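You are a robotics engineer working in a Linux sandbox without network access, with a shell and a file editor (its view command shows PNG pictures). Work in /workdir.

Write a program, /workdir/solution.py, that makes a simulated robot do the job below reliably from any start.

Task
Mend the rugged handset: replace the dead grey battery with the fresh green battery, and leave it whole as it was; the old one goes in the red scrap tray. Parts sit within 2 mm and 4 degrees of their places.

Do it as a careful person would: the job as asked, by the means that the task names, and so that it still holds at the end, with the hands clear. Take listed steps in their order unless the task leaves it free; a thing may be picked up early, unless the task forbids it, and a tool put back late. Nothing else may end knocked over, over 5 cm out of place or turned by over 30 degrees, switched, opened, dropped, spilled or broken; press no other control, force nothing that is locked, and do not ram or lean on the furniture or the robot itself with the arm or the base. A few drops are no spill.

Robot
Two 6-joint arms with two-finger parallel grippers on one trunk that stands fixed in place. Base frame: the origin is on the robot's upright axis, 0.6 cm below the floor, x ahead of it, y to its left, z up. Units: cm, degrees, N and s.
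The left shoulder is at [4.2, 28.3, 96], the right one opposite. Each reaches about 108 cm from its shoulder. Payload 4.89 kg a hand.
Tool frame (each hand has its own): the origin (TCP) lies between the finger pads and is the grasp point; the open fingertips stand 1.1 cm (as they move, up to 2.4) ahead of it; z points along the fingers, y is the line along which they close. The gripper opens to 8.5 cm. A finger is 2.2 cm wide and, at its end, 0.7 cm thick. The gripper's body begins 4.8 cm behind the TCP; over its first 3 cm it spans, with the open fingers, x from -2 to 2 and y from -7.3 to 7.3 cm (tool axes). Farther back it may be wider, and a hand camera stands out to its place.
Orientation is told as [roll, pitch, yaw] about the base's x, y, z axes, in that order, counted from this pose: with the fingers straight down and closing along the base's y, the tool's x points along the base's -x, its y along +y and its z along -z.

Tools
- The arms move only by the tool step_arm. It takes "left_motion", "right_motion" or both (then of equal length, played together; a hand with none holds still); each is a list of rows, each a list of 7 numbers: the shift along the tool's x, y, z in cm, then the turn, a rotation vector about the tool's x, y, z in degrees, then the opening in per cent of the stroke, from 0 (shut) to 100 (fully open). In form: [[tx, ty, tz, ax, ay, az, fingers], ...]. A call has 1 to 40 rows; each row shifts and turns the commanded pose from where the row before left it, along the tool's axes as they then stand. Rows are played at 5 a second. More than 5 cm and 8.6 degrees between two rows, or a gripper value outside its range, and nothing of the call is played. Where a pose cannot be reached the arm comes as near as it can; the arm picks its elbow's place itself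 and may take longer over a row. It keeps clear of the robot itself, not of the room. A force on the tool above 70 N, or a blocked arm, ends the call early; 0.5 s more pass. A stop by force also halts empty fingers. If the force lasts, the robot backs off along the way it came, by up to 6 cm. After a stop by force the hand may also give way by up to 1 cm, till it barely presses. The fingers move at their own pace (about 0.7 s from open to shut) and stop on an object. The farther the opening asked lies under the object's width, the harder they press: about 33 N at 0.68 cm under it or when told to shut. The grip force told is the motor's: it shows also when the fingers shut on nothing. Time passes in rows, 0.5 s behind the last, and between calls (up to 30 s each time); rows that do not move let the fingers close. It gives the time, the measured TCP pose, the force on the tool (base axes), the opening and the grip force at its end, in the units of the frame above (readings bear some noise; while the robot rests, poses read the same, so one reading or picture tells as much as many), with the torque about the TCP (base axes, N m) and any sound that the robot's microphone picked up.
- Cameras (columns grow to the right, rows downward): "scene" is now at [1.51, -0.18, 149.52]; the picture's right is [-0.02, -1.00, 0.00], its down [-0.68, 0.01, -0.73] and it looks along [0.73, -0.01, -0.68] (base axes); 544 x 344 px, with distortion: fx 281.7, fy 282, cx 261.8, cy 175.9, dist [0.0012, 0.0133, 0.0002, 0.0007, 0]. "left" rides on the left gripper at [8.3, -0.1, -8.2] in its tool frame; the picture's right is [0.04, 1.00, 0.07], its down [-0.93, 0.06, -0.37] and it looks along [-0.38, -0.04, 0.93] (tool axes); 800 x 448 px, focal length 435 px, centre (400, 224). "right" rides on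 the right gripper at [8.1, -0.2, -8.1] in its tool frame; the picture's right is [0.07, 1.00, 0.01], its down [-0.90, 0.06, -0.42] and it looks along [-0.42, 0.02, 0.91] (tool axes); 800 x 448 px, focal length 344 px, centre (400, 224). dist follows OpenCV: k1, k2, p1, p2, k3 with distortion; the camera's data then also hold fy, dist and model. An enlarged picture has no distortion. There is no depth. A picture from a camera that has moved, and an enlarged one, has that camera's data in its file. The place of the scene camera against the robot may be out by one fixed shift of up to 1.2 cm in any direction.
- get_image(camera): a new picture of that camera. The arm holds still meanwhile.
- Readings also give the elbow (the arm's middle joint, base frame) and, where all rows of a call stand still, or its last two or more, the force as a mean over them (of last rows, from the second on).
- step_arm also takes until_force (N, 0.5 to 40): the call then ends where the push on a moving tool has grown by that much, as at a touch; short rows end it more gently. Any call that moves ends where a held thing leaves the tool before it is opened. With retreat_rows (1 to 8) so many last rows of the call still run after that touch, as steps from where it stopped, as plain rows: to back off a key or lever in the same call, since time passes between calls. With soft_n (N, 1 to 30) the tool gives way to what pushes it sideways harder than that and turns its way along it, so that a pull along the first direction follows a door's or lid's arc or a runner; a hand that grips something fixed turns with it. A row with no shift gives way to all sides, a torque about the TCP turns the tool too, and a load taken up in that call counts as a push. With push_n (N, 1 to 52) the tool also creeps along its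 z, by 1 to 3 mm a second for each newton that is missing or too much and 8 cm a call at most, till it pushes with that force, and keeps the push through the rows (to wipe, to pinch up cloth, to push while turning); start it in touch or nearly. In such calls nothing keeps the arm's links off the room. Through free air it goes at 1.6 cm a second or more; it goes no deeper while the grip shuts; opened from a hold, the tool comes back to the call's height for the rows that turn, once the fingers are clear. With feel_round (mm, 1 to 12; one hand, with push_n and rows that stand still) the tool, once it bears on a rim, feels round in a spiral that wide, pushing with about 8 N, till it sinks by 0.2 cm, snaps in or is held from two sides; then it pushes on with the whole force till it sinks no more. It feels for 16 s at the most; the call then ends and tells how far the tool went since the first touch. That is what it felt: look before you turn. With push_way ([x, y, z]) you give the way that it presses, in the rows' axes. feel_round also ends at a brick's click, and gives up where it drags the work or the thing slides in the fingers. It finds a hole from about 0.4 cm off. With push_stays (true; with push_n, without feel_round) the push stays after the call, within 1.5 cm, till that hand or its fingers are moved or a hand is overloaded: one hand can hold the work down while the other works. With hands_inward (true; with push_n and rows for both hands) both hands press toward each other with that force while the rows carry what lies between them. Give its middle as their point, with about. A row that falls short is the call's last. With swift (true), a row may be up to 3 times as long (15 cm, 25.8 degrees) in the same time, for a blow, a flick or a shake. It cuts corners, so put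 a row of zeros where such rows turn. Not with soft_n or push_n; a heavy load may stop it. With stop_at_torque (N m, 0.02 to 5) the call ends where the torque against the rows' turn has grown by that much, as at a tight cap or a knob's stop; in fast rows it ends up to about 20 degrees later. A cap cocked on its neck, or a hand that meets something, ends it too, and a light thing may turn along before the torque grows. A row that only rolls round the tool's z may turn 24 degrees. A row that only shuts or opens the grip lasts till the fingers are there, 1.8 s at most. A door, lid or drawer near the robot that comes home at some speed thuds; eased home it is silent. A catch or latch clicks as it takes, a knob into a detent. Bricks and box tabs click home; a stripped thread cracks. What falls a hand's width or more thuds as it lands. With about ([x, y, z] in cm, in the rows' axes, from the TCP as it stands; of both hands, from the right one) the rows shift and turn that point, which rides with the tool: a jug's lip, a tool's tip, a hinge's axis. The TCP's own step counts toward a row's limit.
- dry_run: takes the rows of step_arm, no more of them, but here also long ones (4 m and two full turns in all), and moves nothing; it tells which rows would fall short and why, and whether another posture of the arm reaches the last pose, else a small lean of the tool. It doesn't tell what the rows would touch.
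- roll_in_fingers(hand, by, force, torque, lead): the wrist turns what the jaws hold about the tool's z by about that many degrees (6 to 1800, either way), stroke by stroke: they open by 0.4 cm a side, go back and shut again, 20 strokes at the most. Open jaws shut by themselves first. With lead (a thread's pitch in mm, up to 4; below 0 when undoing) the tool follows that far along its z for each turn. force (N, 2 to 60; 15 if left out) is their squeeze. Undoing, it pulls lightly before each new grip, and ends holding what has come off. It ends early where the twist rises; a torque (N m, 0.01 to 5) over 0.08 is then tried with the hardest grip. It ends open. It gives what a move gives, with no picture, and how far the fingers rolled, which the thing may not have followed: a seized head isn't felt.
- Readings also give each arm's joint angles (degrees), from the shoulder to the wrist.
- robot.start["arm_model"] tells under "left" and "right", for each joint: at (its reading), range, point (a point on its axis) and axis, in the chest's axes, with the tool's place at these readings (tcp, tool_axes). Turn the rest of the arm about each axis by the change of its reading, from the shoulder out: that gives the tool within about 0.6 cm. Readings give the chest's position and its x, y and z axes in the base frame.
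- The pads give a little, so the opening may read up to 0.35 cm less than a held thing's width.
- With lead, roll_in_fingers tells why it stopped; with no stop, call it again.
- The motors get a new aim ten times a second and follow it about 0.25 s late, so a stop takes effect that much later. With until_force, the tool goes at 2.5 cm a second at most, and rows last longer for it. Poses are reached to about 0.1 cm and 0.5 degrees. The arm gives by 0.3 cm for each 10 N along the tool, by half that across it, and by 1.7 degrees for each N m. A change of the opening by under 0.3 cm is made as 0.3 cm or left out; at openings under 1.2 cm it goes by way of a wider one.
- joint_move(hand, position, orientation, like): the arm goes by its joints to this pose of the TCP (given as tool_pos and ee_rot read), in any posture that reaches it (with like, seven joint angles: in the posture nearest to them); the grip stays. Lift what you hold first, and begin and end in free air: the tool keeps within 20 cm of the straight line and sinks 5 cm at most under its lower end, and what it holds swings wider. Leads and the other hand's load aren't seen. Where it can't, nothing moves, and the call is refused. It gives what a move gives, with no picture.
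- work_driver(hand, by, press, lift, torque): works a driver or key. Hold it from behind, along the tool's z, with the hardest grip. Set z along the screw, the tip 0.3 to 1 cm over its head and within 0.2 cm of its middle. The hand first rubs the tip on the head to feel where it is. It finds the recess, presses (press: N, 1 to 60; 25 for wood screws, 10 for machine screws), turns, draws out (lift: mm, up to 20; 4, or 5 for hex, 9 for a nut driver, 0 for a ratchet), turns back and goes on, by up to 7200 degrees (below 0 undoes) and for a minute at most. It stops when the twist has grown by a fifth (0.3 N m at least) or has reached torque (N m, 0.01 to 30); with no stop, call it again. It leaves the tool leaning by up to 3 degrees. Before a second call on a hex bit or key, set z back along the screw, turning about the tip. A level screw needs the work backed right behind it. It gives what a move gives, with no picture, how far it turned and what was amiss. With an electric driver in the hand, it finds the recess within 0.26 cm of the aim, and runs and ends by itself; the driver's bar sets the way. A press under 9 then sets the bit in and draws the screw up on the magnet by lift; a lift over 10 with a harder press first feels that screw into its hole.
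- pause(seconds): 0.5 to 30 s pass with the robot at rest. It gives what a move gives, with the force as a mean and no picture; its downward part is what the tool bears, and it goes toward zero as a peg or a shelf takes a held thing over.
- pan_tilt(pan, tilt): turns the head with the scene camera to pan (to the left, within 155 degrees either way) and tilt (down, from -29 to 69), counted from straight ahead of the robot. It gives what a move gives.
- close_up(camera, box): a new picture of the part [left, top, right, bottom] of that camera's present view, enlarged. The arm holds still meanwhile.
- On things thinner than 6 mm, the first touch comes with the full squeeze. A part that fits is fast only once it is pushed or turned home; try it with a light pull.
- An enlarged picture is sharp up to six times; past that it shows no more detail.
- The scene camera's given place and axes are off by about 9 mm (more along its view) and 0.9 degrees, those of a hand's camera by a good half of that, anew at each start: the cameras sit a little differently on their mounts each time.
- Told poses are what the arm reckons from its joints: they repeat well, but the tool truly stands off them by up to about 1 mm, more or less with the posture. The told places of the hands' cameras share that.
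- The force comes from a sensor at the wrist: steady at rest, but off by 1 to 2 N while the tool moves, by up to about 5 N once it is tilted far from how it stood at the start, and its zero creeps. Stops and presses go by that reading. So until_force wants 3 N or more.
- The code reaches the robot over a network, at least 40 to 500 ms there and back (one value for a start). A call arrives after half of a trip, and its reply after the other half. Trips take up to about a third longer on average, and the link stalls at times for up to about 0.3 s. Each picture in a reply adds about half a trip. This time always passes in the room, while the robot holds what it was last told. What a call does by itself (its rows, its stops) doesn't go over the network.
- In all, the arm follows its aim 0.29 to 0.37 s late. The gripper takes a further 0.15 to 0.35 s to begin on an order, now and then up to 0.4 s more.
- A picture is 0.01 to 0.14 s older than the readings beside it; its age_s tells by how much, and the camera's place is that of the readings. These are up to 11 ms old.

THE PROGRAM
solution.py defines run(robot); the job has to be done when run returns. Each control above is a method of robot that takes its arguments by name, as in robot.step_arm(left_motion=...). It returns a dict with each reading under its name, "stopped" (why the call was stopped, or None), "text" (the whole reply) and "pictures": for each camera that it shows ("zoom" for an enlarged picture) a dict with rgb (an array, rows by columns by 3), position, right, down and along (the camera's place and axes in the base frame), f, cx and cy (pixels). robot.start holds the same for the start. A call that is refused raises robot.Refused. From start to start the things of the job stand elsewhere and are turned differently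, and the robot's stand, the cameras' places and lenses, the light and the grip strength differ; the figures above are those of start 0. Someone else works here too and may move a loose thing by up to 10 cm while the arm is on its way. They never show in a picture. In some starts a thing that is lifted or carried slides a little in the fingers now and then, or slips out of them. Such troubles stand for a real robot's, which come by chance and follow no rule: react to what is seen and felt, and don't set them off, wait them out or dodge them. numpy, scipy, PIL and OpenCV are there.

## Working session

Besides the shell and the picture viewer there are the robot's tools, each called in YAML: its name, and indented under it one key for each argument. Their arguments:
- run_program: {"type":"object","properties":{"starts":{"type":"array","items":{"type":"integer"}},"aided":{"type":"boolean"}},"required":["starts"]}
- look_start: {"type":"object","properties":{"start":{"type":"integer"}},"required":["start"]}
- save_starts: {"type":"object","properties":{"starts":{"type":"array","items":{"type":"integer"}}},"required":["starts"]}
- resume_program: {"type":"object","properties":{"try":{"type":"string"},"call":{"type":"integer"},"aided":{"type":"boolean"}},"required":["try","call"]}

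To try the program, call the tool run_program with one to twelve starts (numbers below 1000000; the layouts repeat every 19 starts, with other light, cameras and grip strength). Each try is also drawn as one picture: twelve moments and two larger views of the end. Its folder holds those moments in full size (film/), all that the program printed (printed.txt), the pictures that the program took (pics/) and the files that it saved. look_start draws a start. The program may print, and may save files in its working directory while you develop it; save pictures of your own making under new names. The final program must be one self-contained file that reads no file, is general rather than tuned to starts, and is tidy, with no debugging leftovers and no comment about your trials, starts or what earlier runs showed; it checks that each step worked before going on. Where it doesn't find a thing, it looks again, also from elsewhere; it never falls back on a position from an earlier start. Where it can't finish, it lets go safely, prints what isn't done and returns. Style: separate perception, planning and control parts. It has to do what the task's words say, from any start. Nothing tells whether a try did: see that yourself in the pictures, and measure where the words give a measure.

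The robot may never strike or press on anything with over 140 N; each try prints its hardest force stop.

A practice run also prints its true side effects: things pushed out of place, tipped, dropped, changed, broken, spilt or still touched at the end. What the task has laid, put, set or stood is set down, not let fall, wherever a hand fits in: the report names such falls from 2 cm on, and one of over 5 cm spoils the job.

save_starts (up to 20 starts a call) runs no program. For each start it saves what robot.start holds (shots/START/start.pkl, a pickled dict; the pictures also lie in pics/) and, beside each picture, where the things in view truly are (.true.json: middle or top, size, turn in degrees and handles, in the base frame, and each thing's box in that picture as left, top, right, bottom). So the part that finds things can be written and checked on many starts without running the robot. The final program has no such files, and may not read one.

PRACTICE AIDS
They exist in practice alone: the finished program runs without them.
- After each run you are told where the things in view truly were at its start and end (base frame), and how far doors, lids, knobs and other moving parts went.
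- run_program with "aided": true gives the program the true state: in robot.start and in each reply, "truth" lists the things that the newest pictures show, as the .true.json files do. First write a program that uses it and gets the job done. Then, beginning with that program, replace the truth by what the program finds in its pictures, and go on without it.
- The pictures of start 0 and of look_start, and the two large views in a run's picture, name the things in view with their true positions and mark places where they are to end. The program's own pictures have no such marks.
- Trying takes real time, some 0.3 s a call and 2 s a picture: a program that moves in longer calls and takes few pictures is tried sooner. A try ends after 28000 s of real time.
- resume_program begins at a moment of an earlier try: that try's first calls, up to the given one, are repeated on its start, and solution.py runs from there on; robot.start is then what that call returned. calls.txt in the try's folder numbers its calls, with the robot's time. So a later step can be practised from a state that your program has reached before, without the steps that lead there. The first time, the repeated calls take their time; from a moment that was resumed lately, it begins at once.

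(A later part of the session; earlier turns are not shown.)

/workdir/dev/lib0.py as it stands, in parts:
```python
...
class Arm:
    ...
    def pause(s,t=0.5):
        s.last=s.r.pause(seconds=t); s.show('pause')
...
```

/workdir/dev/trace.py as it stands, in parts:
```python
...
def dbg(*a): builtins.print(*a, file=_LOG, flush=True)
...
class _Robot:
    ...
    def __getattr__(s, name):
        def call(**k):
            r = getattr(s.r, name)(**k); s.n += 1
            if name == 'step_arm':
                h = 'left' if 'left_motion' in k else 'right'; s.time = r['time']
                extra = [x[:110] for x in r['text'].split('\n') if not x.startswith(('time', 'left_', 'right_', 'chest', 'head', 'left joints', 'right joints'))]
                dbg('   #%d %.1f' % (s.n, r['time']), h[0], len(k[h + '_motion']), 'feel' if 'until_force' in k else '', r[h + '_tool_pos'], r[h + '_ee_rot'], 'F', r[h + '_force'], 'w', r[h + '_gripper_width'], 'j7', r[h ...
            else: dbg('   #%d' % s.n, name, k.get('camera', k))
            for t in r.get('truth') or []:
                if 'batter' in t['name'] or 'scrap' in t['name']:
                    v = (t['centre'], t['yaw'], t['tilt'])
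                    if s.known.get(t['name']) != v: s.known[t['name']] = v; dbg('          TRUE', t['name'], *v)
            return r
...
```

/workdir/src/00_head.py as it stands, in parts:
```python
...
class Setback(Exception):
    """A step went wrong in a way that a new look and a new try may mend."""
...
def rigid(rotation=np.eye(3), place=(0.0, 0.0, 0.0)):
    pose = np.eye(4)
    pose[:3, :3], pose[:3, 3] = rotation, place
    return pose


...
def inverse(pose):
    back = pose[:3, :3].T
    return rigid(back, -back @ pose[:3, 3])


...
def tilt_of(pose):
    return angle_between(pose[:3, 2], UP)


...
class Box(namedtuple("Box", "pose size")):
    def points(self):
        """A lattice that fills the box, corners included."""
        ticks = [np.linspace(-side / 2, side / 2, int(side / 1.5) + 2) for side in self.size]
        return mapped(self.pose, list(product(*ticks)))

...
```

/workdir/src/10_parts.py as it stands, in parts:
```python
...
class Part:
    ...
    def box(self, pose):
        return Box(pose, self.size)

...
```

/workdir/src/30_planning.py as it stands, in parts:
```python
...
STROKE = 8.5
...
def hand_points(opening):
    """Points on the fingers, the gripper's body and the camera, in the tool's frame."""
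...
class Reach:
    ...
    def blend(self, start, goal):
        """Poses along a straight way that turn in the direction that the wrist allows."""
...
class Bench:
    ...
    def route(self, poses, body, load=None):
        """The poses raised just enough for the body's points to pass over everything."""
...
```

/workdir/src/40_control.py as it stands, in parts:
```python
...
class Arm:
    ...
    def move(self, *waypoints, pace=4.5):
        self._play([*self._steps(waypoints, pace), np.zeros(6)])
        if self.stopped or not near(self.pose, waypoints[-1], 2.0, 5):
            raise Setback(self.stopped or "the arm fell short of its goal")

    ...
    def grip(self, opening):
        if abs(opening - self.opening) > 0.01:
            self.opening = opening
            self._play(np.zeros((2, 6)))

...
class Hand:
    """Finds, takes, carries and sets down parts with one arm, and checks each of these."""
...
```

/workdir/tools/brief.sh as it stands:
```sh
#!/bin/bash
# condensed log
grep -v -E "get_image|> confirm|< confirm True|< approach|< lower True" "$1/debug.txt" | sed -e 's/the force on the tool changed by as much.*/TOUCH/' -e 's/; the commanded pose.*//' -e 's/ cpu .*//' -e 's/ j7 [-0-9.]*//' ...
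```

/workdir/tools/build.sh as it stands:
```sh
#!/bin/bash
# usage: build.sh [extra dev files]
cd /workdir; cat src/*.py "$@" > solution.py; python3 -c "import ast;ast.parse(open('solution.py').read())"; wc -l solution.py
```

run_program:
  starts: [324,325,326,327,328,329,330,331,332,333,334,335]

```text
start 324: the program ran to its end; ended at 212 s after 119 calls; force stops 0; side effects: none; picture: runs/026_start324/film.png
truly, at the start (base frame, cm): fresh green battery middle [40.3, 14.3, 74.5], turned -176.0 degrees; yellow battery cover middle [56.1, 9.5, 77.8], turned -77.0 degrees; cell tray top [59.7, -8.2, 74.4], turned -88.0 degrees; red scrap tray middle [59.7, -8.2, 75.3], turned -88.0 degrees; leaflet middle [75.8, 21.1, 87.0], turned -81.0 degrees; blue plug middle [54.4, 45.8, 74.7], turned -81.0 degrees; blue plug middle [54.0, 47.5, 74.7], turned -60.0 degrees; blue lead middle [42.5, 47.4, 74.2]
truly, at the end (base frame, cm): fresh green battery middle [55.9, 10.6, 77.6], turned -77.0 degrees; yellow battery cover middle [56.1, 9.5, 77.8], turned -77.0 degrees; dead grey battery middle [59.6, -8.2, 74.9], turned -88.0 degrees; cell tray top [59.7, -8.2, 74.4], turned -88.0 degrees
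Done: the handset is whole with the fresh battery, and the dead one is in the tray.
calls 119 time 211.8

start 325: the program ran to its end; ended at 259 s after 140 calls; force stops 0; side effects: none; picture: runs/026_start325/film.png
truly, at the start (base frame, cm): fresh green battery middle [44.9, 18.3, 75.0], turned -116.0 degrees; yellow battery cover middle [41.9, -4.0, 78.5], turned -90.0 degrees; cell tray top [38.4, -24.4, 74.9], turned -84.0 degrees; leaflet middle [66.6, -6.3, 87.1], turned -83.0 degrees; blue plug middle [43.0, 31.3, 75.1], turned -110.0 degrees; blue plug middle [49.3, 40.8, 75.1], turned -51.0 degrees
truly, at the end (base frame, cm): fresh green battery middle [41.9, -2.7, 78.3], turned -90.0 degrees; yellow battery cover middle [41.9, -4.0, 78.5], turned -90.0 degrees; dead grey battery middle [38.4, -24.5, 75.4], turned -84.0 degrees; cell tray top [38.4, -24.4, 74.9], turned -84.0 degrees
Setback: stopped in row 8 (left hand): the held thing left the tool; the commanded pose is now the measured one
Done: the handset is whole with the fresh battery, and the dead one is in the tray.
calls 140 time 258.6

start 326: the program ran to its end; ended at 186 s after 120 calls; force stops 0; side effects: none; picture: runs/026_start326/film.png
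truly, at the start (base frame, cm): fresh green battery middle [89.5, 9.2, 74.2], turned 26.0 degrees; yellow battery cover middle [73.1, -0.3, 77.7], turned -148.0 degrees; cell tray top [56.0, -9.5, 74.1], turned -162.0 degrees; red scrap tray middle [56.0, -9.5, 75.0], turned -162.0 degrees; leaflet middle [88.0, -24.5, 87.2], turned -151.0 degrees
truly, at the end (base frame, cm): fresh green battery middle [74.2, 0.4, 77.6], turned -148.0 degrees; yellow battery cover middle [73.1, -0.3, 77.7], turned -148.0 degrees; dead grey battery middle [56.1, -9.3, 74.6], turned -161.0 degrees; cell tray top [56.0, -9.5, 74.1], turned -162.0 degrees
Done: the handset is whole with the fresh battery, and the dead one is in the tray.
calls 120 time 185.6

start 327: the program ran to its end; ended at 225 s after 129 calls; force stops 0; side effects: none; picture: runs/026_start327/film.png
truly, at the start (base frame, cm): fresh green battery middle [51.6, -1.1, 75.1], turned 29.0 degrees; yellow battery cover middle [42.4, 5.1, 78.4], turned -89.0 degrees; cell tray top [40.4, -16.4, 75.0], turned -94.0 degrees; leaflet middle [70.6, 10.6, 88.5], turned -95.0 degrees; blue plug middle [52.5, 37.4, 75.3], turned -122.0 degrees; blue lead middle [37.4, 39.3, 74.9]; red scrap tray middle [40.4, -16.4, 75.9], turned -94.0 degrees; blue plug middle [43.7, 44.7, 75.3], turned -89.0 degrees; white plug middle [48.3, 52.4, 75.2], turned -89.0 degrees
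truly, at the end (base frame, cm): fresh green battery middle [42.4, 6.3, 78.3], turned -90.0 degrees; yellow battery cover middle [42.4, 5.1, 78.4], turned -90.0 degrees; dead grey battery middle [40.4, -16.4, 75.5], turned -93.0 degrees; cell tray top [40.4, -16.4, 75.0], turned -94.0 degrees
Done: the handset is whole with the fresh battery, and the dead one is in the tray.
calls 129 time 225.3

start 328: the program ran to its end; ended at 195 s after 120 calls; force stops 0; side effects: none; picture: runs/026_start328/film.png
truly, at the start (base frame, cm): fresh green battery middle [63.5, 18.7, 74.8], turned 125.0 degrees; yellow battery cover middle [64.8, 1.8, 78.3], turned -104.0 degrees; cell tray top [56.5, -17.8, 74.7], turned -93.0 degrees; blue plug middle [75.5, 36.0, 74.9], turned -98.0 degrees; red scrap tray middle [56.5, -17.8, 75.5], turned -93.0 degrees; blue lead middle [70.6, 43.5, 74.6]; white plug middle [80.0, 44.8, 74.8], turned -80.0 degrees; blue plug middle [84.8, 39.4, 74.9], turned -83.0 degrees; white lead middle [69.9, 51.0, 74.5]; white plug middle [78.1, 50.0, 74.8], turned -156.0 degrees; leaflet middle [89.6, 0.2, 87.9], turned -99.0 degrees
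truly, at the end (base frame, cm): fresh green battery middle [65.1, 3.0, 78.2], turned -104.0 degrees; yellow battery cover middle [64.8, 1.8, 78.3], turned -104.0 degrees; dead grey battery middle [56.5, -17.9, 75.2], turned -93.0 degrees; cell tray top [56.5, -17.8, 74.7], turned -93.0 degrees
Done: the handset is whole with the fresh battery, and the dead one is in the tray.
calls 120 time 194.7

start 329: the program ran to its end; ended at 185 s after 118 calls; force stops 0; side effects: none; picture: runs/026_start329/film.png
truly, at the start (base frame, cm): fresh green battery middle [67.9, 17.8, 73.6], turned 15.0 degrees; yellow battery cover middle [64.2, 1.5, 77.0], turned -84.0 degrees; cell tray top [66.1, -17.3, 73.5], turned -70.0 degrees; red scrap tray middle [66.1, -17.3, 74.4], turned -70.0 degrees; blue plug middle [64.2, 37.7, 73.8], turned -148.0 degrees; blue lead middle [55.9, 40.3, 73.5]; blue plug middle [68.7, 40.5, 73.8], turned -101.0 degrees; leaflet middle [86.5, 9.1, 85.5], turned -75.0 degrees; white lead middle [51.5, 45.2, 73.4]; white plug middle [63.1, 47.0, 73.6], turned -99.0 degrees
truly, at the end (base frame, cm): fresh green battery middle [64.1, 2.8, 76.9], turned -84.0 degrees; yellow battery cover middle [64.2, 1.5, 77.0], turned -84.0 degrees; dead grey battery middle [66.1, -17.3, 74.0], turned -70.0 degrees; cell tray top [66.1, -17.3, 73.5], turned -70.0 degrees
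Done: the handset is whole with the fresh battery, and the dead one is in the tray.
calls 118 time 184.6

start 330: the program ran to its end; ended at 194 s after 117 calls; force stops 0; side effects: none; picture: runs/026_start330/film.png
truly, at the start (base frame, cm): fresh green battery middle [36.0, -17.3, 75.2], turned 87.0 degrees; yellow battery cover middle [44.5, -7.2, 78.5], turned -89.0 degrees; cell tray top [40.8, -26.6, 75.1], turned -79.0 degrees; leaflet middle [68.5, -4.3, 87.5], turned -77.0 degrees; blue plug middle [54.2, 26.9, 75.4], turned -123.0 degrees; blue plug middle [54.5, 31.5, 75.4], turned -106.0 degrees; red scrap tray middle [40.8, -26.6, 76.0], turned -79.0 degrees; blue lead middle [42.5, 31.9, 74.9]; white plug middle [49.7, 40.2, 75.2], turned -89.0 degrees
truly, at the end (base frame, cm): fresh green battery middle [44.6, -6.0, 78.4], turned -89.0 degrees; yellow battery cover middle [44.5, -7.2, 78.5], turned -89.0 degrees; dead grey battery middle [40.9, -26.6, 75.6], turned -79.0 degrees; cell tray top [40.8, -26.6, 75.1], turned -79.0 degrees
Done: the handset is whole with the fresh battery, and the dead one is in the tray.
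calls 117 time 193.9

start 331: the program ran to its end; ended at 181 s after 119 calls; force stops 0; side effects: none; picture: runs/026_start331/film.png
truly, at the start (base frame, cm): fresh green battery middle [33.1, 14.3, 75.3], turned -74.0 degrees; yellow battery cover middle [49.3, 7.4, 78.6], turned -80.0 degrees; cell tray top [49.9, -14.4, 75.2], turned -91.0 degrees; red scrap tray middle [49.9, -14.4, 76.1], turned -91.0 degrees; leaflet middle [71.0, 7.5, 87.2], turned -97.0 degrees; blue plug middle [54.1, 44.2, 75.5], turned -51.0 degrees; blue plug middle [46.6, 48.6, 75.5], turned -133.0 degrees; blue lead middle [40.4, 41.9, 75.0]
truly, at the end (base frame, cm): fresh green battery middle [49.2, 8.6, 78.4], turned -80.0 degrees; yellow battery cover middle [49.3, 7.4, 78.6], turned -80.0 degrees; dead grey battery middle [49.9, -14.3, 75.7], turned -91.0 degrees; cell tray top [49.9, -14.4, 75.2], turned -91.0 degrees
Done: the handset is whole with the fresh battery, and the dead one is in the tray.
calls 119 time 181.0

start 332: the program ran to its end; ended at 178 s after 120 calls; force stops 0; side effects: none; picture: runs/026_start332/film.png
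truly, at the start (base frame, cm): fresh green battery middle [46.0, 15.9, 75.4], turned 161.0 degrees; yellow battery cover middle [56.2, -10.3, 78.7], turned -97.0 degrees; cell tray top [53.6, -29.3, 75.3], turned -78.0 degrees; red scrap tray middle [53.6, -29.3, 76.2], turned -78.0 degrees; blue lead middle [54.5, 23.5, 75.2]; leaflet middle [76.8, -7.9, 88.1], turned -90.0 degrees; blue plug middle [66.7, 24.5, 75.6], turned -97.0 degrees; blue plug middle [66.1, 26.0, 75.6], turned -98.0 degrees; white lead middle [61.9, 34.1, 75.2]
truly, at the end (base frame, cm): fresh green battery middle [56.3, -9.1, 78.6], turned -97.0 degrees; yellow battery cover middle [56.2, -10.3, 78.7], turned -97.0 degrees; dead grey battery middle [53.7, -29.2, 75.8], turned -77.0 degrees; cell tray top [53.6, -29.3, 75.3], turned -78.0 degrees
Done: the handset is whole with the fresh battery, and the dead one is in the tray.
calls 120 time 177.5

start 333: the program ran to its end; ended at 201 s after 120 calls; force stops 0; side effects: none; picture: runs/026_start333/film.png
truly, at the start (base frame, cm): fresh green battery middle [53.5, 26.1, 74.4], turned -59.0 degrees; yellow battery cover middle [58.3, -4.3, 77.6], turned -86.0 degrees; cell tray top [58.5, -25.3, 74.3], turned -71.0 degrees; red scrap tray middle [58.5, -25.3, 75.2], turned -71.0 degrees; blue plug middle [59.8, 28.2, 74.6], turned -116.0 degrees; blue plug middle [61.7, 36.6, 74.6], turned -86.0 degrees; blue lead middle [48.8, 33.6, 74.2]; white plug middle [61.6, 38.8, 74.5], turned -100.0 degrees; white lead middle [49.6, 40.1, 74.2]; leaflet middle [79.4, 3.1, 88.3], turned -84.0 degrees; white plug middle [55.2, 49.5, 74.5], turned -24.0 degrees
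truly, at the end (base frame, cm): fresh green battery middle [58.2, -3.2, 77.5], turned -86.0 degrees; yellow battery cover middle [58.3, -4.3, 77.6], turned -86.0 degrees; dead grey battery middle [58.6, -25.2, 74.8], turned -71.0 degrees; cell tray top [58.5, -25.3, 74.3], turned -71.0 degrees
Done: the handset is whole with the fresh battery, and the dead one is in the tray.
calls 120 time 200.6

start 334: the program ran to its end; ended at 199 s after 118 calls; force stops 0; side effects: none; picture: runs/026_start334/film.png
truly, at the start (base frame, cm): fresh green battery middle [76.3, 6.2, 75.4], turned 94.0 degrees; yellow battery cover middle [62.2, 6.0, 78.9], turned -131.0 degrees; cell tray top [49.6, -6.2, 75.3], turned -137.0 degrees; blue lead middle [77.2, 37.4, 75.1]; red scrap tray middle [49.6, -6.2, 76.2], turned -137.0 degrees; blue plug middle [85.4, 28.4, 75.6], turned -95.0 degrees; blue plug middle [87.5, 35.0, 75.6], turned 178.0 degrees; leaflet middle [88.1, -8.4, 89.0], turned -129.0 degrees; white lead middle [90.6, 43.9, 75.1]; white plug middle [96.2, 43.3, 75.4], turned -148.0 degrees; white plug middle [98.8, 31.0, 75.4], turned -156.0 degrees
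truly, at the end (base frame, cm): fresh green battery middle [63.0, 7.0, 78.8], turned -131.0 degrees; yellow battery cover middle [62.2, 6.0, 78.9], turned -131.0 degrees; dead grey battery middle [49.5, -6.4, 75.8], turned -137.0 degrees; cell tray top [49.6, -6.2, 75.3], turned -137.0 degrees
Done: the handset is whole with the fresh battery, and the dead one is in the tray.
calls 118 time 198.6

start 335: the program ran to its end; ended at 196 s after 120 calls; force stops 0; side effects: none; picture: runs/026_start335/film.png
truly, at the start (base frame, cm): fresh green battery middle [51.1, 16.2, 74.8], turned -17.0 degrees; yellow battery cover middle [65.2, 3.4, 78.1], turned -75.0 degrees; cell tray top [66.4, -17.8, 74.7], turned -81.0 degrees; red scrap tray middle [66.4, -17.8, 75.6], turned -81.0 degrees; blue plug middle [58.9, 34.8, 75.0], turned -30.0 degrees; blue lead middle [49.6, 33.6, 74.5]; blue plug middle [60.9, 41.9, 75.0], turned -88.0 degrees; leaflet middle [86.9, 16.0, 87.2], turned -84.0 degrees; white lead middle [49.9, 47.8, 74.5]; white plug middle [61.8, 50.8, 74.8], turned -31.0 degrees
truly, at the end (base frame, cm): fresh green battery middle [64.9, 4.6, 78.0], turned -75.0 degrees; yellow battery cover middle [65.2, 3.4, 78.1], turned -75.0 degrees; dead grey battery middle [66.5, -17.9, 75.2], turned -81.0 degrees; cell tray top [66.4, -17.8, 74.7], turned -81.0 degrees
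Done: the handset is whole with the fresh battery, and the dead one is in the tray.
calls 120 time 196.3
```

```bash
cd /workdir; python3 tools/stats.py 025 026
```

```text
312 c95 cH93 cS93 d99 dH90 f95 fH84 F -1 24 8
313 c90 cH89 cS89 d81 dH83 dW77 f87 fH88 F -1 19 3 slip:dead search:dead
314 c95 cH90 cS90 d94 dH91 dW86 f87 fH84 F -1 18 7 slip:dead search:dead
315 c94 cH90 cS92 d99 dH90 f99 fH89 F -0 16 5
316 c90 cH89 cS88 d88 dH90 dW76 f88 fH90 F -0 19 5 slip:dead search:dead
317 c88 cH85 cS82 d80 dH89 f77 fH87 fW70 F -1 17 4 slip:fresh search:fresh
318 c94 cH88 cS93 d98 dH92 f87 fH84 F -1 24 7 moved:fresh
319 c94 cH92 cS92 d97 dH93 f93 fH88 fW77 F -1 17 4 HOLD cover [-0.03 0.05 -0.68] [-0.03 -0.36 -0.17] SLID slip:fresh search:fresh none:f:0.48 search:fresh moved:fresh
320 c95 cH86 cS89 d98 dH90 f100 fH88 F -1 26 4 HOLD fresh battery [-0.01 -0.02 -0.57] [-0.04 -0.14 -0.37] SLID
321 c95 cH89 cS94 d98 dH91 f97 fH91 F -1 15 5
322 c88 cH82 cS88 cW91 d95 dH94 f85 fH90 F -1 15 6 HOLD dead battery [-0.07 0.05 -0.73] [ 0.05 0.97 -0.14] SLID slip:cover search:cover
323 c94 cH88 cS88 d94 dH89 f94 fH81 F -2 24 7 HOLD fresh battery [ 0.04 0. -0.49] [-0.03 0.61 -0.08] SLID
324 c92 cH90 cS89 d92 dH93 f95 fH93 F -1 20 6 HOLD cover [-0.02 0.02 -0.74] [ 0.1 -0.18 0.91] SLID
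325 c81 cH90 cS92 d93 dH90 f90 fH91 fW71 F -1 16 4 HOLD dead battery [ 0.02 -0.01 -0.55] [0.13 1.21 0.38] SLID slip:fresh search:fresh moved:cover
326 c93 cH89 cS91 d98 dH89 f91 fH90 F -1 21 6
327 c88 cH84 cS89 d89 dH89 f84 fH91 fW72 F -1 14 4 HOLD dead battery [-0.05 -0.01 -0.3 ] [-0.03 0.61 -0.33] SLID none:f:0.19 search:fresh moved:fresh
328 c93 cH88 cS90 d98 dH83 f98 fH90 F -0 24 7
329 c95 cH92 cS90 d98 dH88 f95 fH90 F -1 15 6
330 c87 cH87 cS88 d83 dH88 f80 fH86 F -1 12 4
331 c88 cH88 cS89 d78 dH84 f80 fH81 F -1 21 7
332 c96 cH91 cS89 d92 dH90 f95 fH90 F -1 27 7 HOLD fresh battery [ 0.03 -0.05 -0.28] [0.07 0.99 0.32] SLID
333 c94 cH91 cS90 d96 dH87 f83 fH89 F -1 22 5
334 c86 cH80 cS87 d84 dH86 f79 fH86 F -1 16 4
335 c92 cH90 cS86 d96 dH89 f80 fH90 F -2 22 8
```

```bash
cd /workdir && tools/brief.sh runs/025_start322 | grep -B12 -A40 "PRINT Setback" | cut -c1-150; ls runs | grep ^019; for r in runs/019*; do echo $r; cat $r/printed.txt | grep -v FUZZ | cut -c1-80 | head -8; done
```

```text
   #86 140.1 l 9  [61.55, 23.02, 84.65] [0.0, -0.2, 86.8] F [0.3, -0.2, 0.2] w 6.96
  fit <[61.41 21.48 74.61] h-93.3 t0.1> support 0.89 of 1
  < choose_grasp Grasp(<[0.   0.   1.35] h0.0 t180.0> w5.96 3)
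   #88 142.2 l 6  [61.43, 21.5, 78.41] [0.0, 0.2, 86.2] F [0.3, 0.0, 0.3] w 6.96
  fit <[61.44 21.47 74.6 ] h-93.3 t0.0> support 0.95 of 1
> take cover Grasp(<[0.   0.   1.35] h0.0 t180.0> w5.96 3)
   #90 143.6 l 3 feel [61.38, 21.47, 77.34] [0.2, -0.3, 86.7] F [0.4, 0.1, 0.1] w 6.96
   #91 147.5 l 16 feel [61.43, 21.48, 75.62] [0.0, 0.2, 86.7] F [0.0, -0.2, 1.5] w 7.0 stopped in row 16 (left hand): TOUCH
   #92 148.6 l 2  [61.41, 21.46, 75.97] [0.0, 0.2, 86.7] F [-0.1, 0.0, -0.6] w 6.96
   #93 150.9 l 2  [61.41, 21.46, 75.97] [0.1, 0.2, 86.7] F [0.1, -0.1, -0.4] w 5.95
> insert <[73.26  9.82 78.06] h-93.3 t0.0> 0.280
   #94 153.7 l 10  [73.21, 9.81, 82.13] [-0.3, 0.0, 86.7] F [-0.1, 0.8, -0.3] w 3.57 stopped in row 10 (left hand): the held thing left the tool
PRINT Setback: stopped in row 10 (left hand): the held thing left the tool
> recover
   #95 155.6 l 6  [73.29, 11.35, 90.18] [-0.3, 0.0, 86.7] F [0.5, 0.3, -0.4] w 0.0
> search cover
   #96 157.7 l 2  [73.29, 11.33, 90.14] [-0.3, 0.0, 86.7] F [0.2, -0.1, -0.1] w 8.5
   #97 159.6 l 6  [71.74, 6.53, 93.96] [-0.1, 0.1, 66.8] F [0.1, 0.1, 0.2] w 8.5
   #99 163.0 l 12  [69.61, 10.04, 94.09] [-0.1, -0.1, -3.5] F [0.5, -0.3, 0.5] w 8.5
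   #101 166.3 l 12  [72.23, 13.26, 94.01] [0.0, 0.0, -72.9] F [-0.3, -0.4, 0.1] w 8.5
  fit <[72.76  9.92 78.24] h-91.7 t4.4> support 0.91 of 2
> survey
> remove_cover
> approach cover
  < choose_grasp Grasp(<[0.   0.   1.35] h0.0 t180.0> w5.96 3)
   #103 172.0 l 2  [72.22, 13.25, 94.02] [0.1, 0.0, -72.9] F [-0.1, -0.5, 0.3] w 7.03
   #104 177.8 l 24  [72.07, 11.59, 87.81] [-4.0, 0.5, 88.1] F [-0.1, -0.1, 0.3] w 7.03
  fit <[72.78  9.92 78.26] h-91.8 t4.5> support 0.90 of 1
  < choose_grasp Grasp(<[0.   0.   1.35] h0.0 t180.0> w5.96 3)
   #106 179.7 l 5  [72.42, 9.95, 82.09] [-4.4, 0.3, 88.0] F [0.2, -0.1, -0.1] w 7.03
  fit <[72.76  9.91 78.25] h-91.8 t4.3> support 0.93 of 1
> take cover Grasp(<[0.   0.   1.35] h0.0 t180.0> w5.96 3)
   #108 181.1 l 3 feel [72.63, 9.95, 80.98] [-4.5, 0.8, 88.5] F [0.2, -0.2, 0.7] w 7.03
   #109 185.0 l 16 feel [72.71, 9.91, 78.89] [-4.5, 0.8, 88.0] F [-0.1, -0.1, 0.7] w 7.03
   #110 186.1 l 2  [72.72, 9.92, 79.64] [-3.9, 0.4, 88.1] F [-0.2, -0.2, 0.2] w 7.03
   #111 188.2 l 2  [72.68, 9.92, 79.62] [-3.9, 0.4, 88.3] F [-0.2, -0.1, 0.1] w 6.05
> pull_loose
   #112 190.9 l 10  [72.66, 9.92, 81.29] [-3.9, 0.4, 88.3] F [0.3, 0.0, -0.5] w 6.05
> lay_aside
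  < plan_spot <[60.81 11.03 74.65] h-93.3 t0.0>
   #113 193.6 l 9  [60.79, 11.03, 77.83] [0.0, 0.0, 86.6] F [0.2, -0.4, 0.2] w 6.05
> lower <[60.81 11.03 74.65] h-93.3 t0.0> 0.400
  fit <[60.85 11.17 76.37] h-92.1 t0.6> support 0.82 of 1
  HOLD cover [-0.15  0.05 -0.11] [ 0.57 -0.    1.29] 
   #115 194.7 l 1 feel [60.8, 10.92, 77.47] [0.5, 0.1, 85.6] F [-0.2, 0.0, 0.2] w 6.05
  fit <[60.85 11.06 76.06] h-93.2 t0.3> support 0.82 of 1
  HOLD cover [ 0.01 -0.    0.05] [ 0.26 -0.02 -0.05] 
   #117 196.3 l 4 feel [60.77, 10.83, 76.75] [0.5, 0.1, 85.6] F [0.4, 0.3, 0.2] w 6.05
  fit <[60.81 10.99 75.32] h-93.2 t0.5> support 0.85 of 1
  HOLD cover [-0.02 -0.02 -0.02] [ 0.15  0.03 -0.07] 
   #119 199.4 l 14 feel [60.74, 10.83, 75.98] [1.0, -0.2, 85.6] F [0.3, 0.2, 1.3] w 6.05 stopped in row 12 (left hand): TOUCH
  fit <[60.77 10.98 74.56] h-93.3 t0.1> support 0.85 of 1
  HOLD cover [0.02 0.01 0.01] [-0.04 -0.11 -0.08] 
019_start29
019_start30
019_start31
019_start33
runs/019_start29
found tilt 0
found tilt 60
Stopped: the cover is out of reach. Not done: take the cover off; put the dead b
calls 154 time 281.2
runs/019_start30
found tilt 0
found tilt 6
found tilt 24
found tilt 22
found tilt 180
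Done: the handset is whole with the fresh battery, and the dead one is in the tr
calls 324 time 554.7
runs/019_start31
found tilt 30
found tilt 24
Setback: the fingers did not get down beside the cover
found tilt 22
Stopped: the cover is nowhere to be seen. Not done: put the cover back on.
calls 312 time 717.7
runs/019_start33
found tilt 6
found tilt 0
found tilt 36
Setback: the fingers did not get down beside the cover
Setback: the fingers did not get down beside the cover
found tilt 14
Setback: the fingers did not get down beside the cover
Setback: the fingers did not get down beside the cover
```

```bash
cd /workdir && cp -r src tmp/src_v4 && cat > dev/fuzz4.py <<'E'


# ---- deliberate drops along the real carry path
FUZZ = {'dead battery': 0, 'fresh battery': 0, 'cover': 5}
_carry = Hand.carry
_rng = []
def carry(hand, goal):
    b, arm, part = hand.bench, hand.arm, hand.load
    if not _rng: _rng.append(np.random.default_rng(int(b.home[0, 3] * 1000)))
    rng = _rng[0]
    to_mat = traceback.extract_stack()[-2].name == 'lay_aside'
    if FUZZ[part.name] <= 0 or (to_mat and FUZZ[part.name] < 5): return _carry(hand, goal)
    FUZZ[part.name] -= 1
    body = np.concatenate([hand_points(arm.width), part.box(hand.grasp.hold).points()])
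    way = b.route(arm.reach.blend(arm.pose, goal @ inverse(hand.grasp.hold)), body, part)
    share = rng.uniform(.4, .95); share = 1 - share if to_mat else share
    t = share * (len(way) - 1); k = int(t)
    last = rigid(way[k][:3, :3], way[k][:3, 3] + (t - k) * (way[k + 1] - way[k])[:3, 3])
    arm.move(way[0], *way[:k + 1], last, pace=3.0)
    arm.grip(min(hand.grasp.width + 1.5, STROKE))
    arm.robot.pause(seconds=0.5)
    raise Setback('FUZZ drop ' + part.name)
Hand.carry = carry
_search = Hand.search
def search(hand, part):
    _search(hand, part); _SEEN.append('%s%.0f' % (part.name[0], tilt_of(hand.bench.places[part]))); dbg('PRINT found', _SEEN[-1])
Hand.search = search
_SEEN = []
def print(*a):
    t = ' '.join(map(str, a)); dbg('PRINT', t)
    if t.startswith('Setback'):
        if 'FUZZ' not in t: _SEEN.append('slip' if 'left the tool' in t else '[' + t[13:40] + ']')
    elif t.startswith('calls'): builtins.print(*_SEEN[:14])
    else: builtins.print(t[:5] if t.startswith('Done') else t)
E
sed -i "s/if 'batter' in t\['name'\]/if 'batter' in t['name']/" dev/trace.py; tools/build.sh dev/trace.py dev/fuzz4.py
```

```text
1687 solution.py
```

run_program:
  starts: [60,61,62,63,64,65]
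  aided: true

```text
start 60: the program ran to its end; ended at 317 s after 149 calls; force stops 0; side effects: none; picture: runs/027_start60/film.png
truly, at the start (base frame, cm): fresh green battery middle [89.5, 9.2, 74.2], turned 26.0 degrees; yellow battery cover middle [73.1, -0.2, 77.7], turned -148.0 degrees; cell tray top [56.0, -9.5, 74.1], turned -162.0 degrees; leaflet middle [88.0, -24.5, 87.2], turned -151.0 degrees; red scrap tray middle [56.0, -9.5, 75.0], turned -162.0 degrees; blue plug middle [103.9, 19.1, 74.4], turned 174.0 degrees; blue lead middle [104.5, 31.0, 74.1]
truly, at the end (base frame, cm): fresh green battery middle [89.5, 9.2, 74.2], turned 26.0 degrees; yellow battery cover middle [71.9, 6.3, 75.2], turned -150.0 degrees; dead grey battery middle [74.2, 0.4, 77.6], turned -149.0 degrees; cell tray top [56.0, -9.5, 74.1], turned -162.0 degrees
Stopped: too many setbacks. Not done: take the cover off; put the dead battery in the scrap tray; lay the fresh battery in the handset; put the cover back on.
c15 [fingers did not get down be] [fingers did not get down be] [fingers did not get down be] [fingers did not get down be] [fingers did not get down be] [fingers did not get down be] [fingers did not get down be] [fingers did not get down be] [fingers did not get down be] [fingers did not get down be] [fingers did not get down be] [fingers did not get down be] [fingers did not get down be]

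start 61: the program ran to its end; ended at 374 s after 172 calls; force stops 0; side effects: none; picture: runs/027_start61/film.png
truly, at the start (base frame, cm): fresh green battery middle [51.6, -1.1, 75.1], turned 29.0 degrees; yellow battery cover middle [42.4, 5.1, 78.4], turned -89.0 degrees; cell tray top [40.4, -16.4, 75.0], turned -94.0 degrees; leaflet middle [70.6, 10.6, 88.5], turned -95.0 degrees; blue plug middle [52.5, 37.4, 75.3], turned -122.0 degrees; blue lead middle [37.4, 39.3, 74.9]; blue plug middle [43.7, 44.7, 75.3], turned -89.0 degrees; red scrap tray middle [40.4, -16.4, 75.9], turned -94.0 degrees; white plug middle [48.3, 52.4, 75.2], turned -89.0 degrees; white plug middle [48.3, 57.2, 75.2], turned -89.0 degrees
truly, at the end (base frame, cm): fresh green battery middle [42.5, 6.3, 78.3], turned -89.0 degrees; yellow battery cover middle [31.5, 5.1, 75.3], turned -89.0 degrees; dead grey battery middle [40.5, -16.4, 75.5], turned -94.0 degrees; cell tray top [40.4, -16.4, 75.0], turned -94.0 degrees
Stopped: too many setbacks. Not done: put the cover back on.
c180 c180 [cover has slipped] [cover has slipped] [cover has slipped] [thing lies where the cover ] c180 [arm fell short of its goal] [arm fell short of its goal] [arm fell short of its goal] [arm fell short of its goal] [arm fell short of its goal] [arm fell short of its goal] [arm fell short of its goal]

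start 62: the program ran to its end; ended at 993 s after 523 calls; force stops 0; side effects: none; picture: runs/027_start62/film.png
truly, at the start (base frame, cm): fresh green battery middle [63.5, 18.7, 74.8], turned 125.0 degrees; yellow battery cover middle [64.8, 1.8, 78.3], turned -104.0 degrees; cell tray top [56.5, -17.8, 74.7], turned -93.0 degrees; blue plug middle [75.5, 36.0, 74.9], turned -98.0 degrees; blue lead middle [70.6, 43.5, 74.6]; red scrap tray middle [56.5, -17.8, 75.5], turned -93.0 degrees; white lead middle [69.9, 51.0, 74.5]; white plug middle [80.0, 44.8, 74.8], turned -80.0 degrees; blue plug middle [84.8, 39.4, 74.9], turned -83.0 degrees; white plug middle [78.1, 50.0, 74.8], turned -156.0 degrees
truly, at the end (base frame, cm): fresh green battery middle [65.1, 3.0, 78.2], turned -104.0 degrees; yellow battery cover middle [64.8, 1.8, 78.3], turned -104.0 degrees; dead grey battery middle [56.5, -17.9, 75.2], turned -94.0 degrees; cell tray top [56.5, -17.8, 74.7], turned -93.0 degrees
Done:
c180 c180 [thing lies where the cover ] c180 c180 c180 c180 c180 [cover cannot be taken squar] c27 c180 c25 c41 [fingers did not get down be]

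start 63: the program ran to its end; ended at 281 s after 149 calls; force stops 0; side effects: none; picture: runs/027_start63/film.png
truly, at the start (base frame, cm): fresh green battery middle [67.9, 17.8, 73.6], turned 15.0 degrees; yellow battery cover middle [64.2, 1.5, 77.0], turned -84.0 degrees; cell tray top [66.1, -17.3, 73.5], turned -70.0 degrees; red scrap tray middle [66.1, -17.3, 74.4], turned -70.0 degrees; blue lead middle [55.9, 40.3, 73.5]; blue plug middle [64.2, 37.7, 73.8], turned -148.0 degrees; white lead middle [51.5, 45.2, 73.4]; blue plug middle [68.7, 40.5, 73.8], turned -101.0 degrees; white plug middle [63.1, 47.0, 73.6], turned -99.0 degrees; leaflet middle [86.5, 9.1, 85.5], turned -75.0 degrees
truly, at the end (base frame, cm): fresh green battery middle [67.9, 17.8, 73.6], turned 15.0 degrees; yellow battery cover middle [59.3, 2.0, 75.5], turned -87.0 degrees; dead grey battery middle [64.1, 2.7, 76.9], turned -84.0 degrees; cell tray top [66.1, -17.3, 73.5], turned -70.0 degrees
Stopped: too many setbacks. Not done: take the cover off; put the dead battery in the scrap tray; lay the fresh battery in the handset; put the cover back on.
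c41 [fingers did not get down be] [fingers did not get down be] [fingers did not get down be] [fingers did not get down be] [fingers did not get down be] [fingers did not get down be] [fingers did not get down be] [fingers did not get down be] [fingers did not get down be] [fingers did not get down be] [fingers did not get down be] [fingers did not get down be] [fingers did not get down be]

start 64: the program ran to its end; ended at 579 s after 302 calls; force stops 0; side effects: none; picture: runs/027_start64/film.png
truly, at the start (base frame, cm): fresh green battery middle [36.0, -17.3, 75.2], turned 87.0 degrees; yellow battery cover middle [44.5, -7.2, 78.5], turned -89.0 degrees; cell tray top [40.8, -26.6, 75.1], turned -79.0 degrees; leaflet middle [68.5, -4.3, 87.5], turned -77.0 degrees; red scrap tray middle [40.8, -26.6, 76.0], turned -79.0 degrees; blue plug middle [54.2, 26.9, 75.4], turned -123.0 degrees; blue plug middle [54.5, 31.5, 75.4], turned -106.0 degrees; blue lead middle [42.5, 31.9, 74.9]
truly, at the end (base frame, cm): fresh green battery middle [44.5, -6.0, 78.4], turned -89.0 degrees; yellow battery cover middle [40.1, -6.6, 77.1], turned -89.0 degrees; dead grey battery middle [41.0, -26.6, 75.6], turned -79.0 degrees; cell tray top [40.8, -26.6, 75.1], turned -79.0 degrees
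Stopped: too many setbacks. Not done: take the cover off; put the dead battery in the scrap tray; lay the fresh battery in the handset; put the cover back on.
c180 [cover has slipped] [arm fell short of its goal] c24 c45 [fingers did not get down be] [fingers did not get down be] [fingers did not get down be] [fingers did not get down be] [fingers did not get down be] [fingers did not get down be] [fingers did not get down be] [fingers did not get down be] [fingers did not get down be]

start 65: the program ran to its end; ended at 583 s after 325 calls; force stops 0; side effects: none; picture: runs/027_start65/film.png
truly, at the start (base frame, cm): fresh green battery middle [33.1, 14.3, 75.3], turned -74.0 degrees; yellow battery cover middle [49.3, 7.4, 78.6], turned -80.0 degrees; cell tray top [49.9, -14.4, 75.2], turned -91.0 degrees; red scrap tray middle [49.9, -14.4, 76.1], turned -91.0 degrees; leaflet middle [71.0, 7.5, 87.2], turned -97.0 degrees; blue plug middle [54.1, 44.2, 75.5], turned -51.0 degrees; blue plug middle [46.6, 48.6, 75.5], turned -133.0 degrees; blue lead middle [40.4, 41.9, 75.0]; white plug middle [45.3, 57.6, 75.3], turned -85.0 degrees; white plug middle [41.4, 59.5, 75.3], turned -62.0 degrees; white lead middle [34.6, 52.9, 75.0]
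truly, at the end (base frame, cm): fresh green battery middle [49.2, 8.6, 78.5], turned -80.0 degrees; yellow battery cover middle [39.0, 3.1, 75.4], turned -80.0 degrees; dead grey battery middle [49.9, -14.3, 75.7], turned -91.0 degrees; cell tray top [49.9, -14.4, 75.2], turned -91.0 degrees
Stopped: too many setbacks. Not done: put the cover back on.
c180 c180 c180 c166 c0 c171 [fingers did not get down be] [fingers did not get down be] [fingers did not get down be] [fingers did not get down be] [fingers did not get down be] [fingers did not get down be] [fingers did not get down be] [fingers did not get down be]
```

```bash
cd /workdir && grep -h "out of reach" runs/027_start61/debug.txt | head -2 | cut -c1-420; grep -h "out of reach" runs/027_start64/debug.txt | head -1 | cut -c1-420; tools/brief.sh runs/027_start61 | grep -m1 -B16 "fell short" | cut -c1-130; for r in 60 63 64 65; do echo $r; grep -n -B12 "did not get down" runs/027_start$r/debug.txt | grep -E "fit|choose|#.*get_image" | head -3| cut -c1-150; done
```

```text
   #158 349.8 l 10  [31.93, 13.59, 82.29] [1.1, 49.1, 91.6] F [-3.1, 0.2, 1.7] w 6.59 j7 79.9 left hand out of reach, approached as far as the arm can: row 9 (row 9: the arm would meet the robot's body; s
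   #160 352.2 l 6  [31.78, 12.04, 81.16] [0.5, 49.4, 91.1] F [-3.4, 0.5, 2.3] w 6.59 j7 84.7 left hand out of reach, approached as far as the arm can: row 2 (row 2: the arm would meet the robot's body; s
   #132 275.0 l 21  [27.59, -20.33, 94.64] [-0.1, 0.1, 22.8] F [-0.4, 0.2, -0.2] w 8.52 j7 81.9 left hand out of reach, approached as far as the arm can: row 14 (row 14: the arm would meet the other arm; sh
  < confirm False
> survey
> remove_cover
> scrap_dead_battery
> fit_fresh_battery
> inspect fresh battery
   #155 344.0 l 23  [42.3, 7.65, 88.56] [0.1, 0.2, 90.7] F [-1.0, 0.2, 0.5] w 8.51
  fit <[42.43  6.24 78.26] h-89.0 t0.4> support 0.96 of 1
> refit_cover
> approach cover
  < choose_grasp Grasp(<[-0.29  0.    2.22] h0.0 t52.0> w5.55 1)
   #157 346.8 l 2  [42.31, 7.66, 88.57] [0.1, 0.2, 90.6] F [-0.8, 0.3, 0.4] w 6.59
   #158 349.8 l 10  [31.93, 13.59, 82.29] [1.1, 49.1, 91.6] F [-3.1, 0.2, 1.7] w 6.59 left hand out of reach, approached as far as
  fit <[31.47  5.11 75.4 ] h-88.7 t179.3> support 0.90 of 1
  < choose_grasp Grasp(<[-0.29  0.    2.22] h0.0 t52.0> w5.55 1)
   #160 352.2 l 6  [31.78, 12.04, 81.16] [0.5, 49.4, 91.1] F [-3.4, 0.5, 2.3] w 6.59 left hand out of reach, approached as far as 
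PRINT Setback: the arm fell short of its goal
60
92-  fit <[71.91  6.27 75.13] h-150.3 t14.7> support 0.98 of 1
94-  < choose_grasp Grasp(<[2.83 0.   3.92] h0.0 t152.0> w5.83 2) cpu 0.2
97-   #47 get_image left
63
92-  fit <[59.33  2.02 75.45] h-87.1 t41.3> support 0.95 of 1
94-  < choose_grasp Grasp(<[0.   0.   1.89] h0.0 t180.0> w5.63 2) cpu 0.2
97-   #47 get_image left
64
543-  fit <[40.13 -6.61 77.12] h-88.6 t45.5> support 0.97 of 1
545-  < choose_grasp Grasp(<[0.  0.  1.9] h0.0 t180.0> w5.60 2) cpu 0.1
548-   #228 get_image left
65
470-  fit <[41.41  3.87 74.93] h101.4 t178.9> support 0.93 of 1
472-  < choose_grasp Grasp(<[1.36 0.   5.03] h0.0 t52.0> w5.47 1) cpu 0.0
475-   #204 get_image right
```

```bash
cd /workdir && tools/brief.sh runs/027_start62 | awk '/found c180/{n++} n==1||n==2' | grep -E "choose|HOLD|TRUE yellow|plan_spot|PRINT|let_go|TOUCH|fit None" | cut -c1-120 | head -44; tools/brief.sh runs/027_start61 | grep -B7 "has slipped" | cut -c1-120 | head -24
```

```text
PRINT found c180
  < choose_grasp Grasp(<[0.  0.  1.8] h0.0 t180.0> w4.26 3)
  < choose_grasp Grasp(<[0.  0.  1.8] h0.0 t180.0> w4.26 3)
   #49 107.0 l 15 feel [65.12, 3.0, 79.79] [0.1, 0.0, 75.7] F [0.2, 0.7, 1.4] w 5.25 stopped in row 15 (left hand): TOUC
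  HOLD dead battery [-0.13 -0.03  0.05] [0.12 0.36 0.05] 
  HOLD dead battery [0.04 0.02 0.01] [ 0.08 -0.07 -0.05] 
  HOLD dead battery [ 0.02  0.04 -0.04] [ 0.1   0.04 -0.02] 
   #60 124.5 l 15 feel [56.55, -17.97, 77.0] [0.1, 0.1, 86.4] F [0.0, 0.8, 0.7] w 4.22 stopped in row 12 (left hand): TO
  HOLD dead battery [-0.01 -0.05  0.03] [0.03 0.08 0.01] 
> let_go
  < choose_grasp Grasp(<[0.  0.  1.8] h0.0 t180.0> w4.26 3)
  < choose_grasp Grasp(<[0.  0.  1.8] h0.0 t180.0> w4.26 3)
   #70 142.2 l 16 feel [63.52, 18.65, 76.41] [-0.1, 0.2, -55.4] F [0.4, 0.1, 1.0] w 5.25 stopped in row 16 (left hand): 
  HOLD fresh battery [-0.05  0.   -0.03] [-0.07  0.22  0.15] 
  HOLD fresh battery [-0.01 -0.01 -0.01] [-0.04  0.02  0.01] 
  HOLD fresh battery [0.01 0.02 0.05] [0.01 0.   0.  ] 
  HOLD fresh battery [ 0.02 -0.03  0.01] [ 0.    0.37 -0.01] 
   #80 157.5 l 14 feel [65.1, 3.01, 80.06] [-0.2, 0.3, 75.5] F [0.3, -0.1, -0.1] w 4.22 stopped in row 11 (left hand): T
  HOLD fresh battery [-0.03  0.03 -0.  ] [-0.11  0.05  0.14] 
> let_go
  < choose_grasp Grasp(<[-0.26  0.    2.09] h0.0 t52.0> w5.97 1)
  < choose_grasp Grasp(<[-0.26  0.    2.09] h0.0 t52.0> w5.97 1)
  < plan_spot <[54.29  4.99 81.38] h76.1 t90.0>
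          TRUE yellow battery cover [54.2, 5.0, 83.5] -89.0 90
          TRUE yellow battery cover [54.2, 5.0, 83.5] -86.0 90
  HOLD cover [-0.4  -0.04  0.62] [-0.09 -4.16  0.94] SLID
          TRUE yellow battery cover [54.4, 5.5, 82.3] -85.0 94
  HOLD cover [0.59 0.06 0.24] [-0.01  3.47 -0.94] SLID
          TRUE yellow battery cover [54.4, 5.8, 82.1] -86.0 91
          TRUE yellow battery cover [54.4, 5.8, 82.2] -86.0 91
  HOLD cover [-0.33  0.    0.02] [ 0.02  0.13 -0.05] SLID
   #100 193.6 l 18 feel [54.89, 7.3, 82.94] [0.1, -37.3, -104.3] F [1.6, 1.8, 1.4] w 5.97 stopped in row 12 (left hand):
          TRUE yellow battery cover [54.4, 5.8, 81.3] -91.0 91
  HOLD cover [-0.17  0.04 -0.39] [-0.02  1.71  0.32] SLID
> let_go
          TRUE yellow battery cover [52.7, -1.0, 77.2] -104.0 161
          TRUE yellow battery cover [52.5, -2.0, 74.9] -104.0 180
  fit None support 0.13 of 4
PRINT found c180
  < choose_grasp Grasp(<[-0.26  0.    2.09] h0.0 t52.0> w5.97 1)
  < choose_grasp Grasp(<[-0.26  0.    2.09] h0.0 t52.0> w5.97 1)
  < plan_spot <[52.45 -2.28 81.38] h75.8 t90.0>
          TRUE yellow battery cover [52.4, -2.4, 83.5] 0.0 90
          TRUE yellow battery cover [52.4, -2.4, 83.5] -3.0 90
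> lay_aside
  < plan_spot <[31.52 -3.57 81.14] h90.9 t90.0>
   #121 278.1 l 16  [31.42, -2.02, 84.73] [0.2, -37.8, -89.2] F [-1.6, -0.5, 0.6] w 5.52
          TRUE yellow battery cover [31.5, -3.8, 83.2] 131.0 89
> lower <[31.52 -3.57 81.14] h90.9 t90.0> 0.400
          TRUE yellow battery cover [31.5, -3.8, 83.1] 133.0 89
  fit None support 0.00 of 40
PRINT Setback: the cover has slipped
--
          TRUE yellow battery cover [31.6, -2.2, 83.1] 117.0 89
> lower <[31.5  -2.07 81.14] h52.5 t90.0> 0.400
  fit <[31.55 -2.51 83.98] h-83.6 t88.2> support 0.73 of 40
  HOLD cover [-0.85 -0.03  0.46] [-0.   -1.59  0.02] SLID
   #125 283.9 l 3 feel [31.44, 0.01, 83.35] [0.2, -36.3, -89.2] F [-2.0, 0.2, 1.4] w 5.52
          TRUE yellow battery cover [31.5, -1.7, 81.7] -118.0 91
  fit None support 0.00 of 40
PRINT Setback: the cover has slipped
--
> lay_aside
  < plan_spot <[31.47 -0.57 81.14] h31.9 t90.0>
   #127 287.0 l 4  [31.52, 1.41, 83.78] [-0.5, -36.4, -89.3] F [-2.0, 0.2, 0.7] w 5.52
          TRUE yellow battery cover [31.6, -0.3, 82.2] -87.0 91
> lower <[31.47 -0.57 81.14] h31.9 t90.0> 0.400
          TRUE yellow battery cover [31.6, -0.3, 82.2] -88.0 91
```

```bash
cd /workdir && cat tools/show.py | head -20; python3 tools/show.py tmp/a.png 027_start61:122,124 027_start63:47 027_start65:204
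```

```text
exec(open('/workdir/tools/logs.py').read())
# usage: show.py out run:call ...
ims=[]
for a in sys.argv[2:]:
    run,calls=a.split(':'); calls=list(map(int,calls.split(',')))
    for n,v,fit,ctx,part,scale in logged('/workdir/runs/'+run):
        if n in calls:
            im=np.uint8(v.rgb[:,:,::-1]).copy(); cv2.putText(im,'%s #%d'%(run,n),(135,20),0,.7,(255,0,255),2); ims.append(im)
cols=3; ims=[cv2.resize(i[:,130:670],None,fx=1,fy=1) for i in ims]
while len(ims)%cols: ims.append(ims[0]*0)
cv2.imwrite(sys.argv[1],np.vstack([np.hstack(ims[i:i+cols]) for i in range(0,len(ims),cols)]))
```

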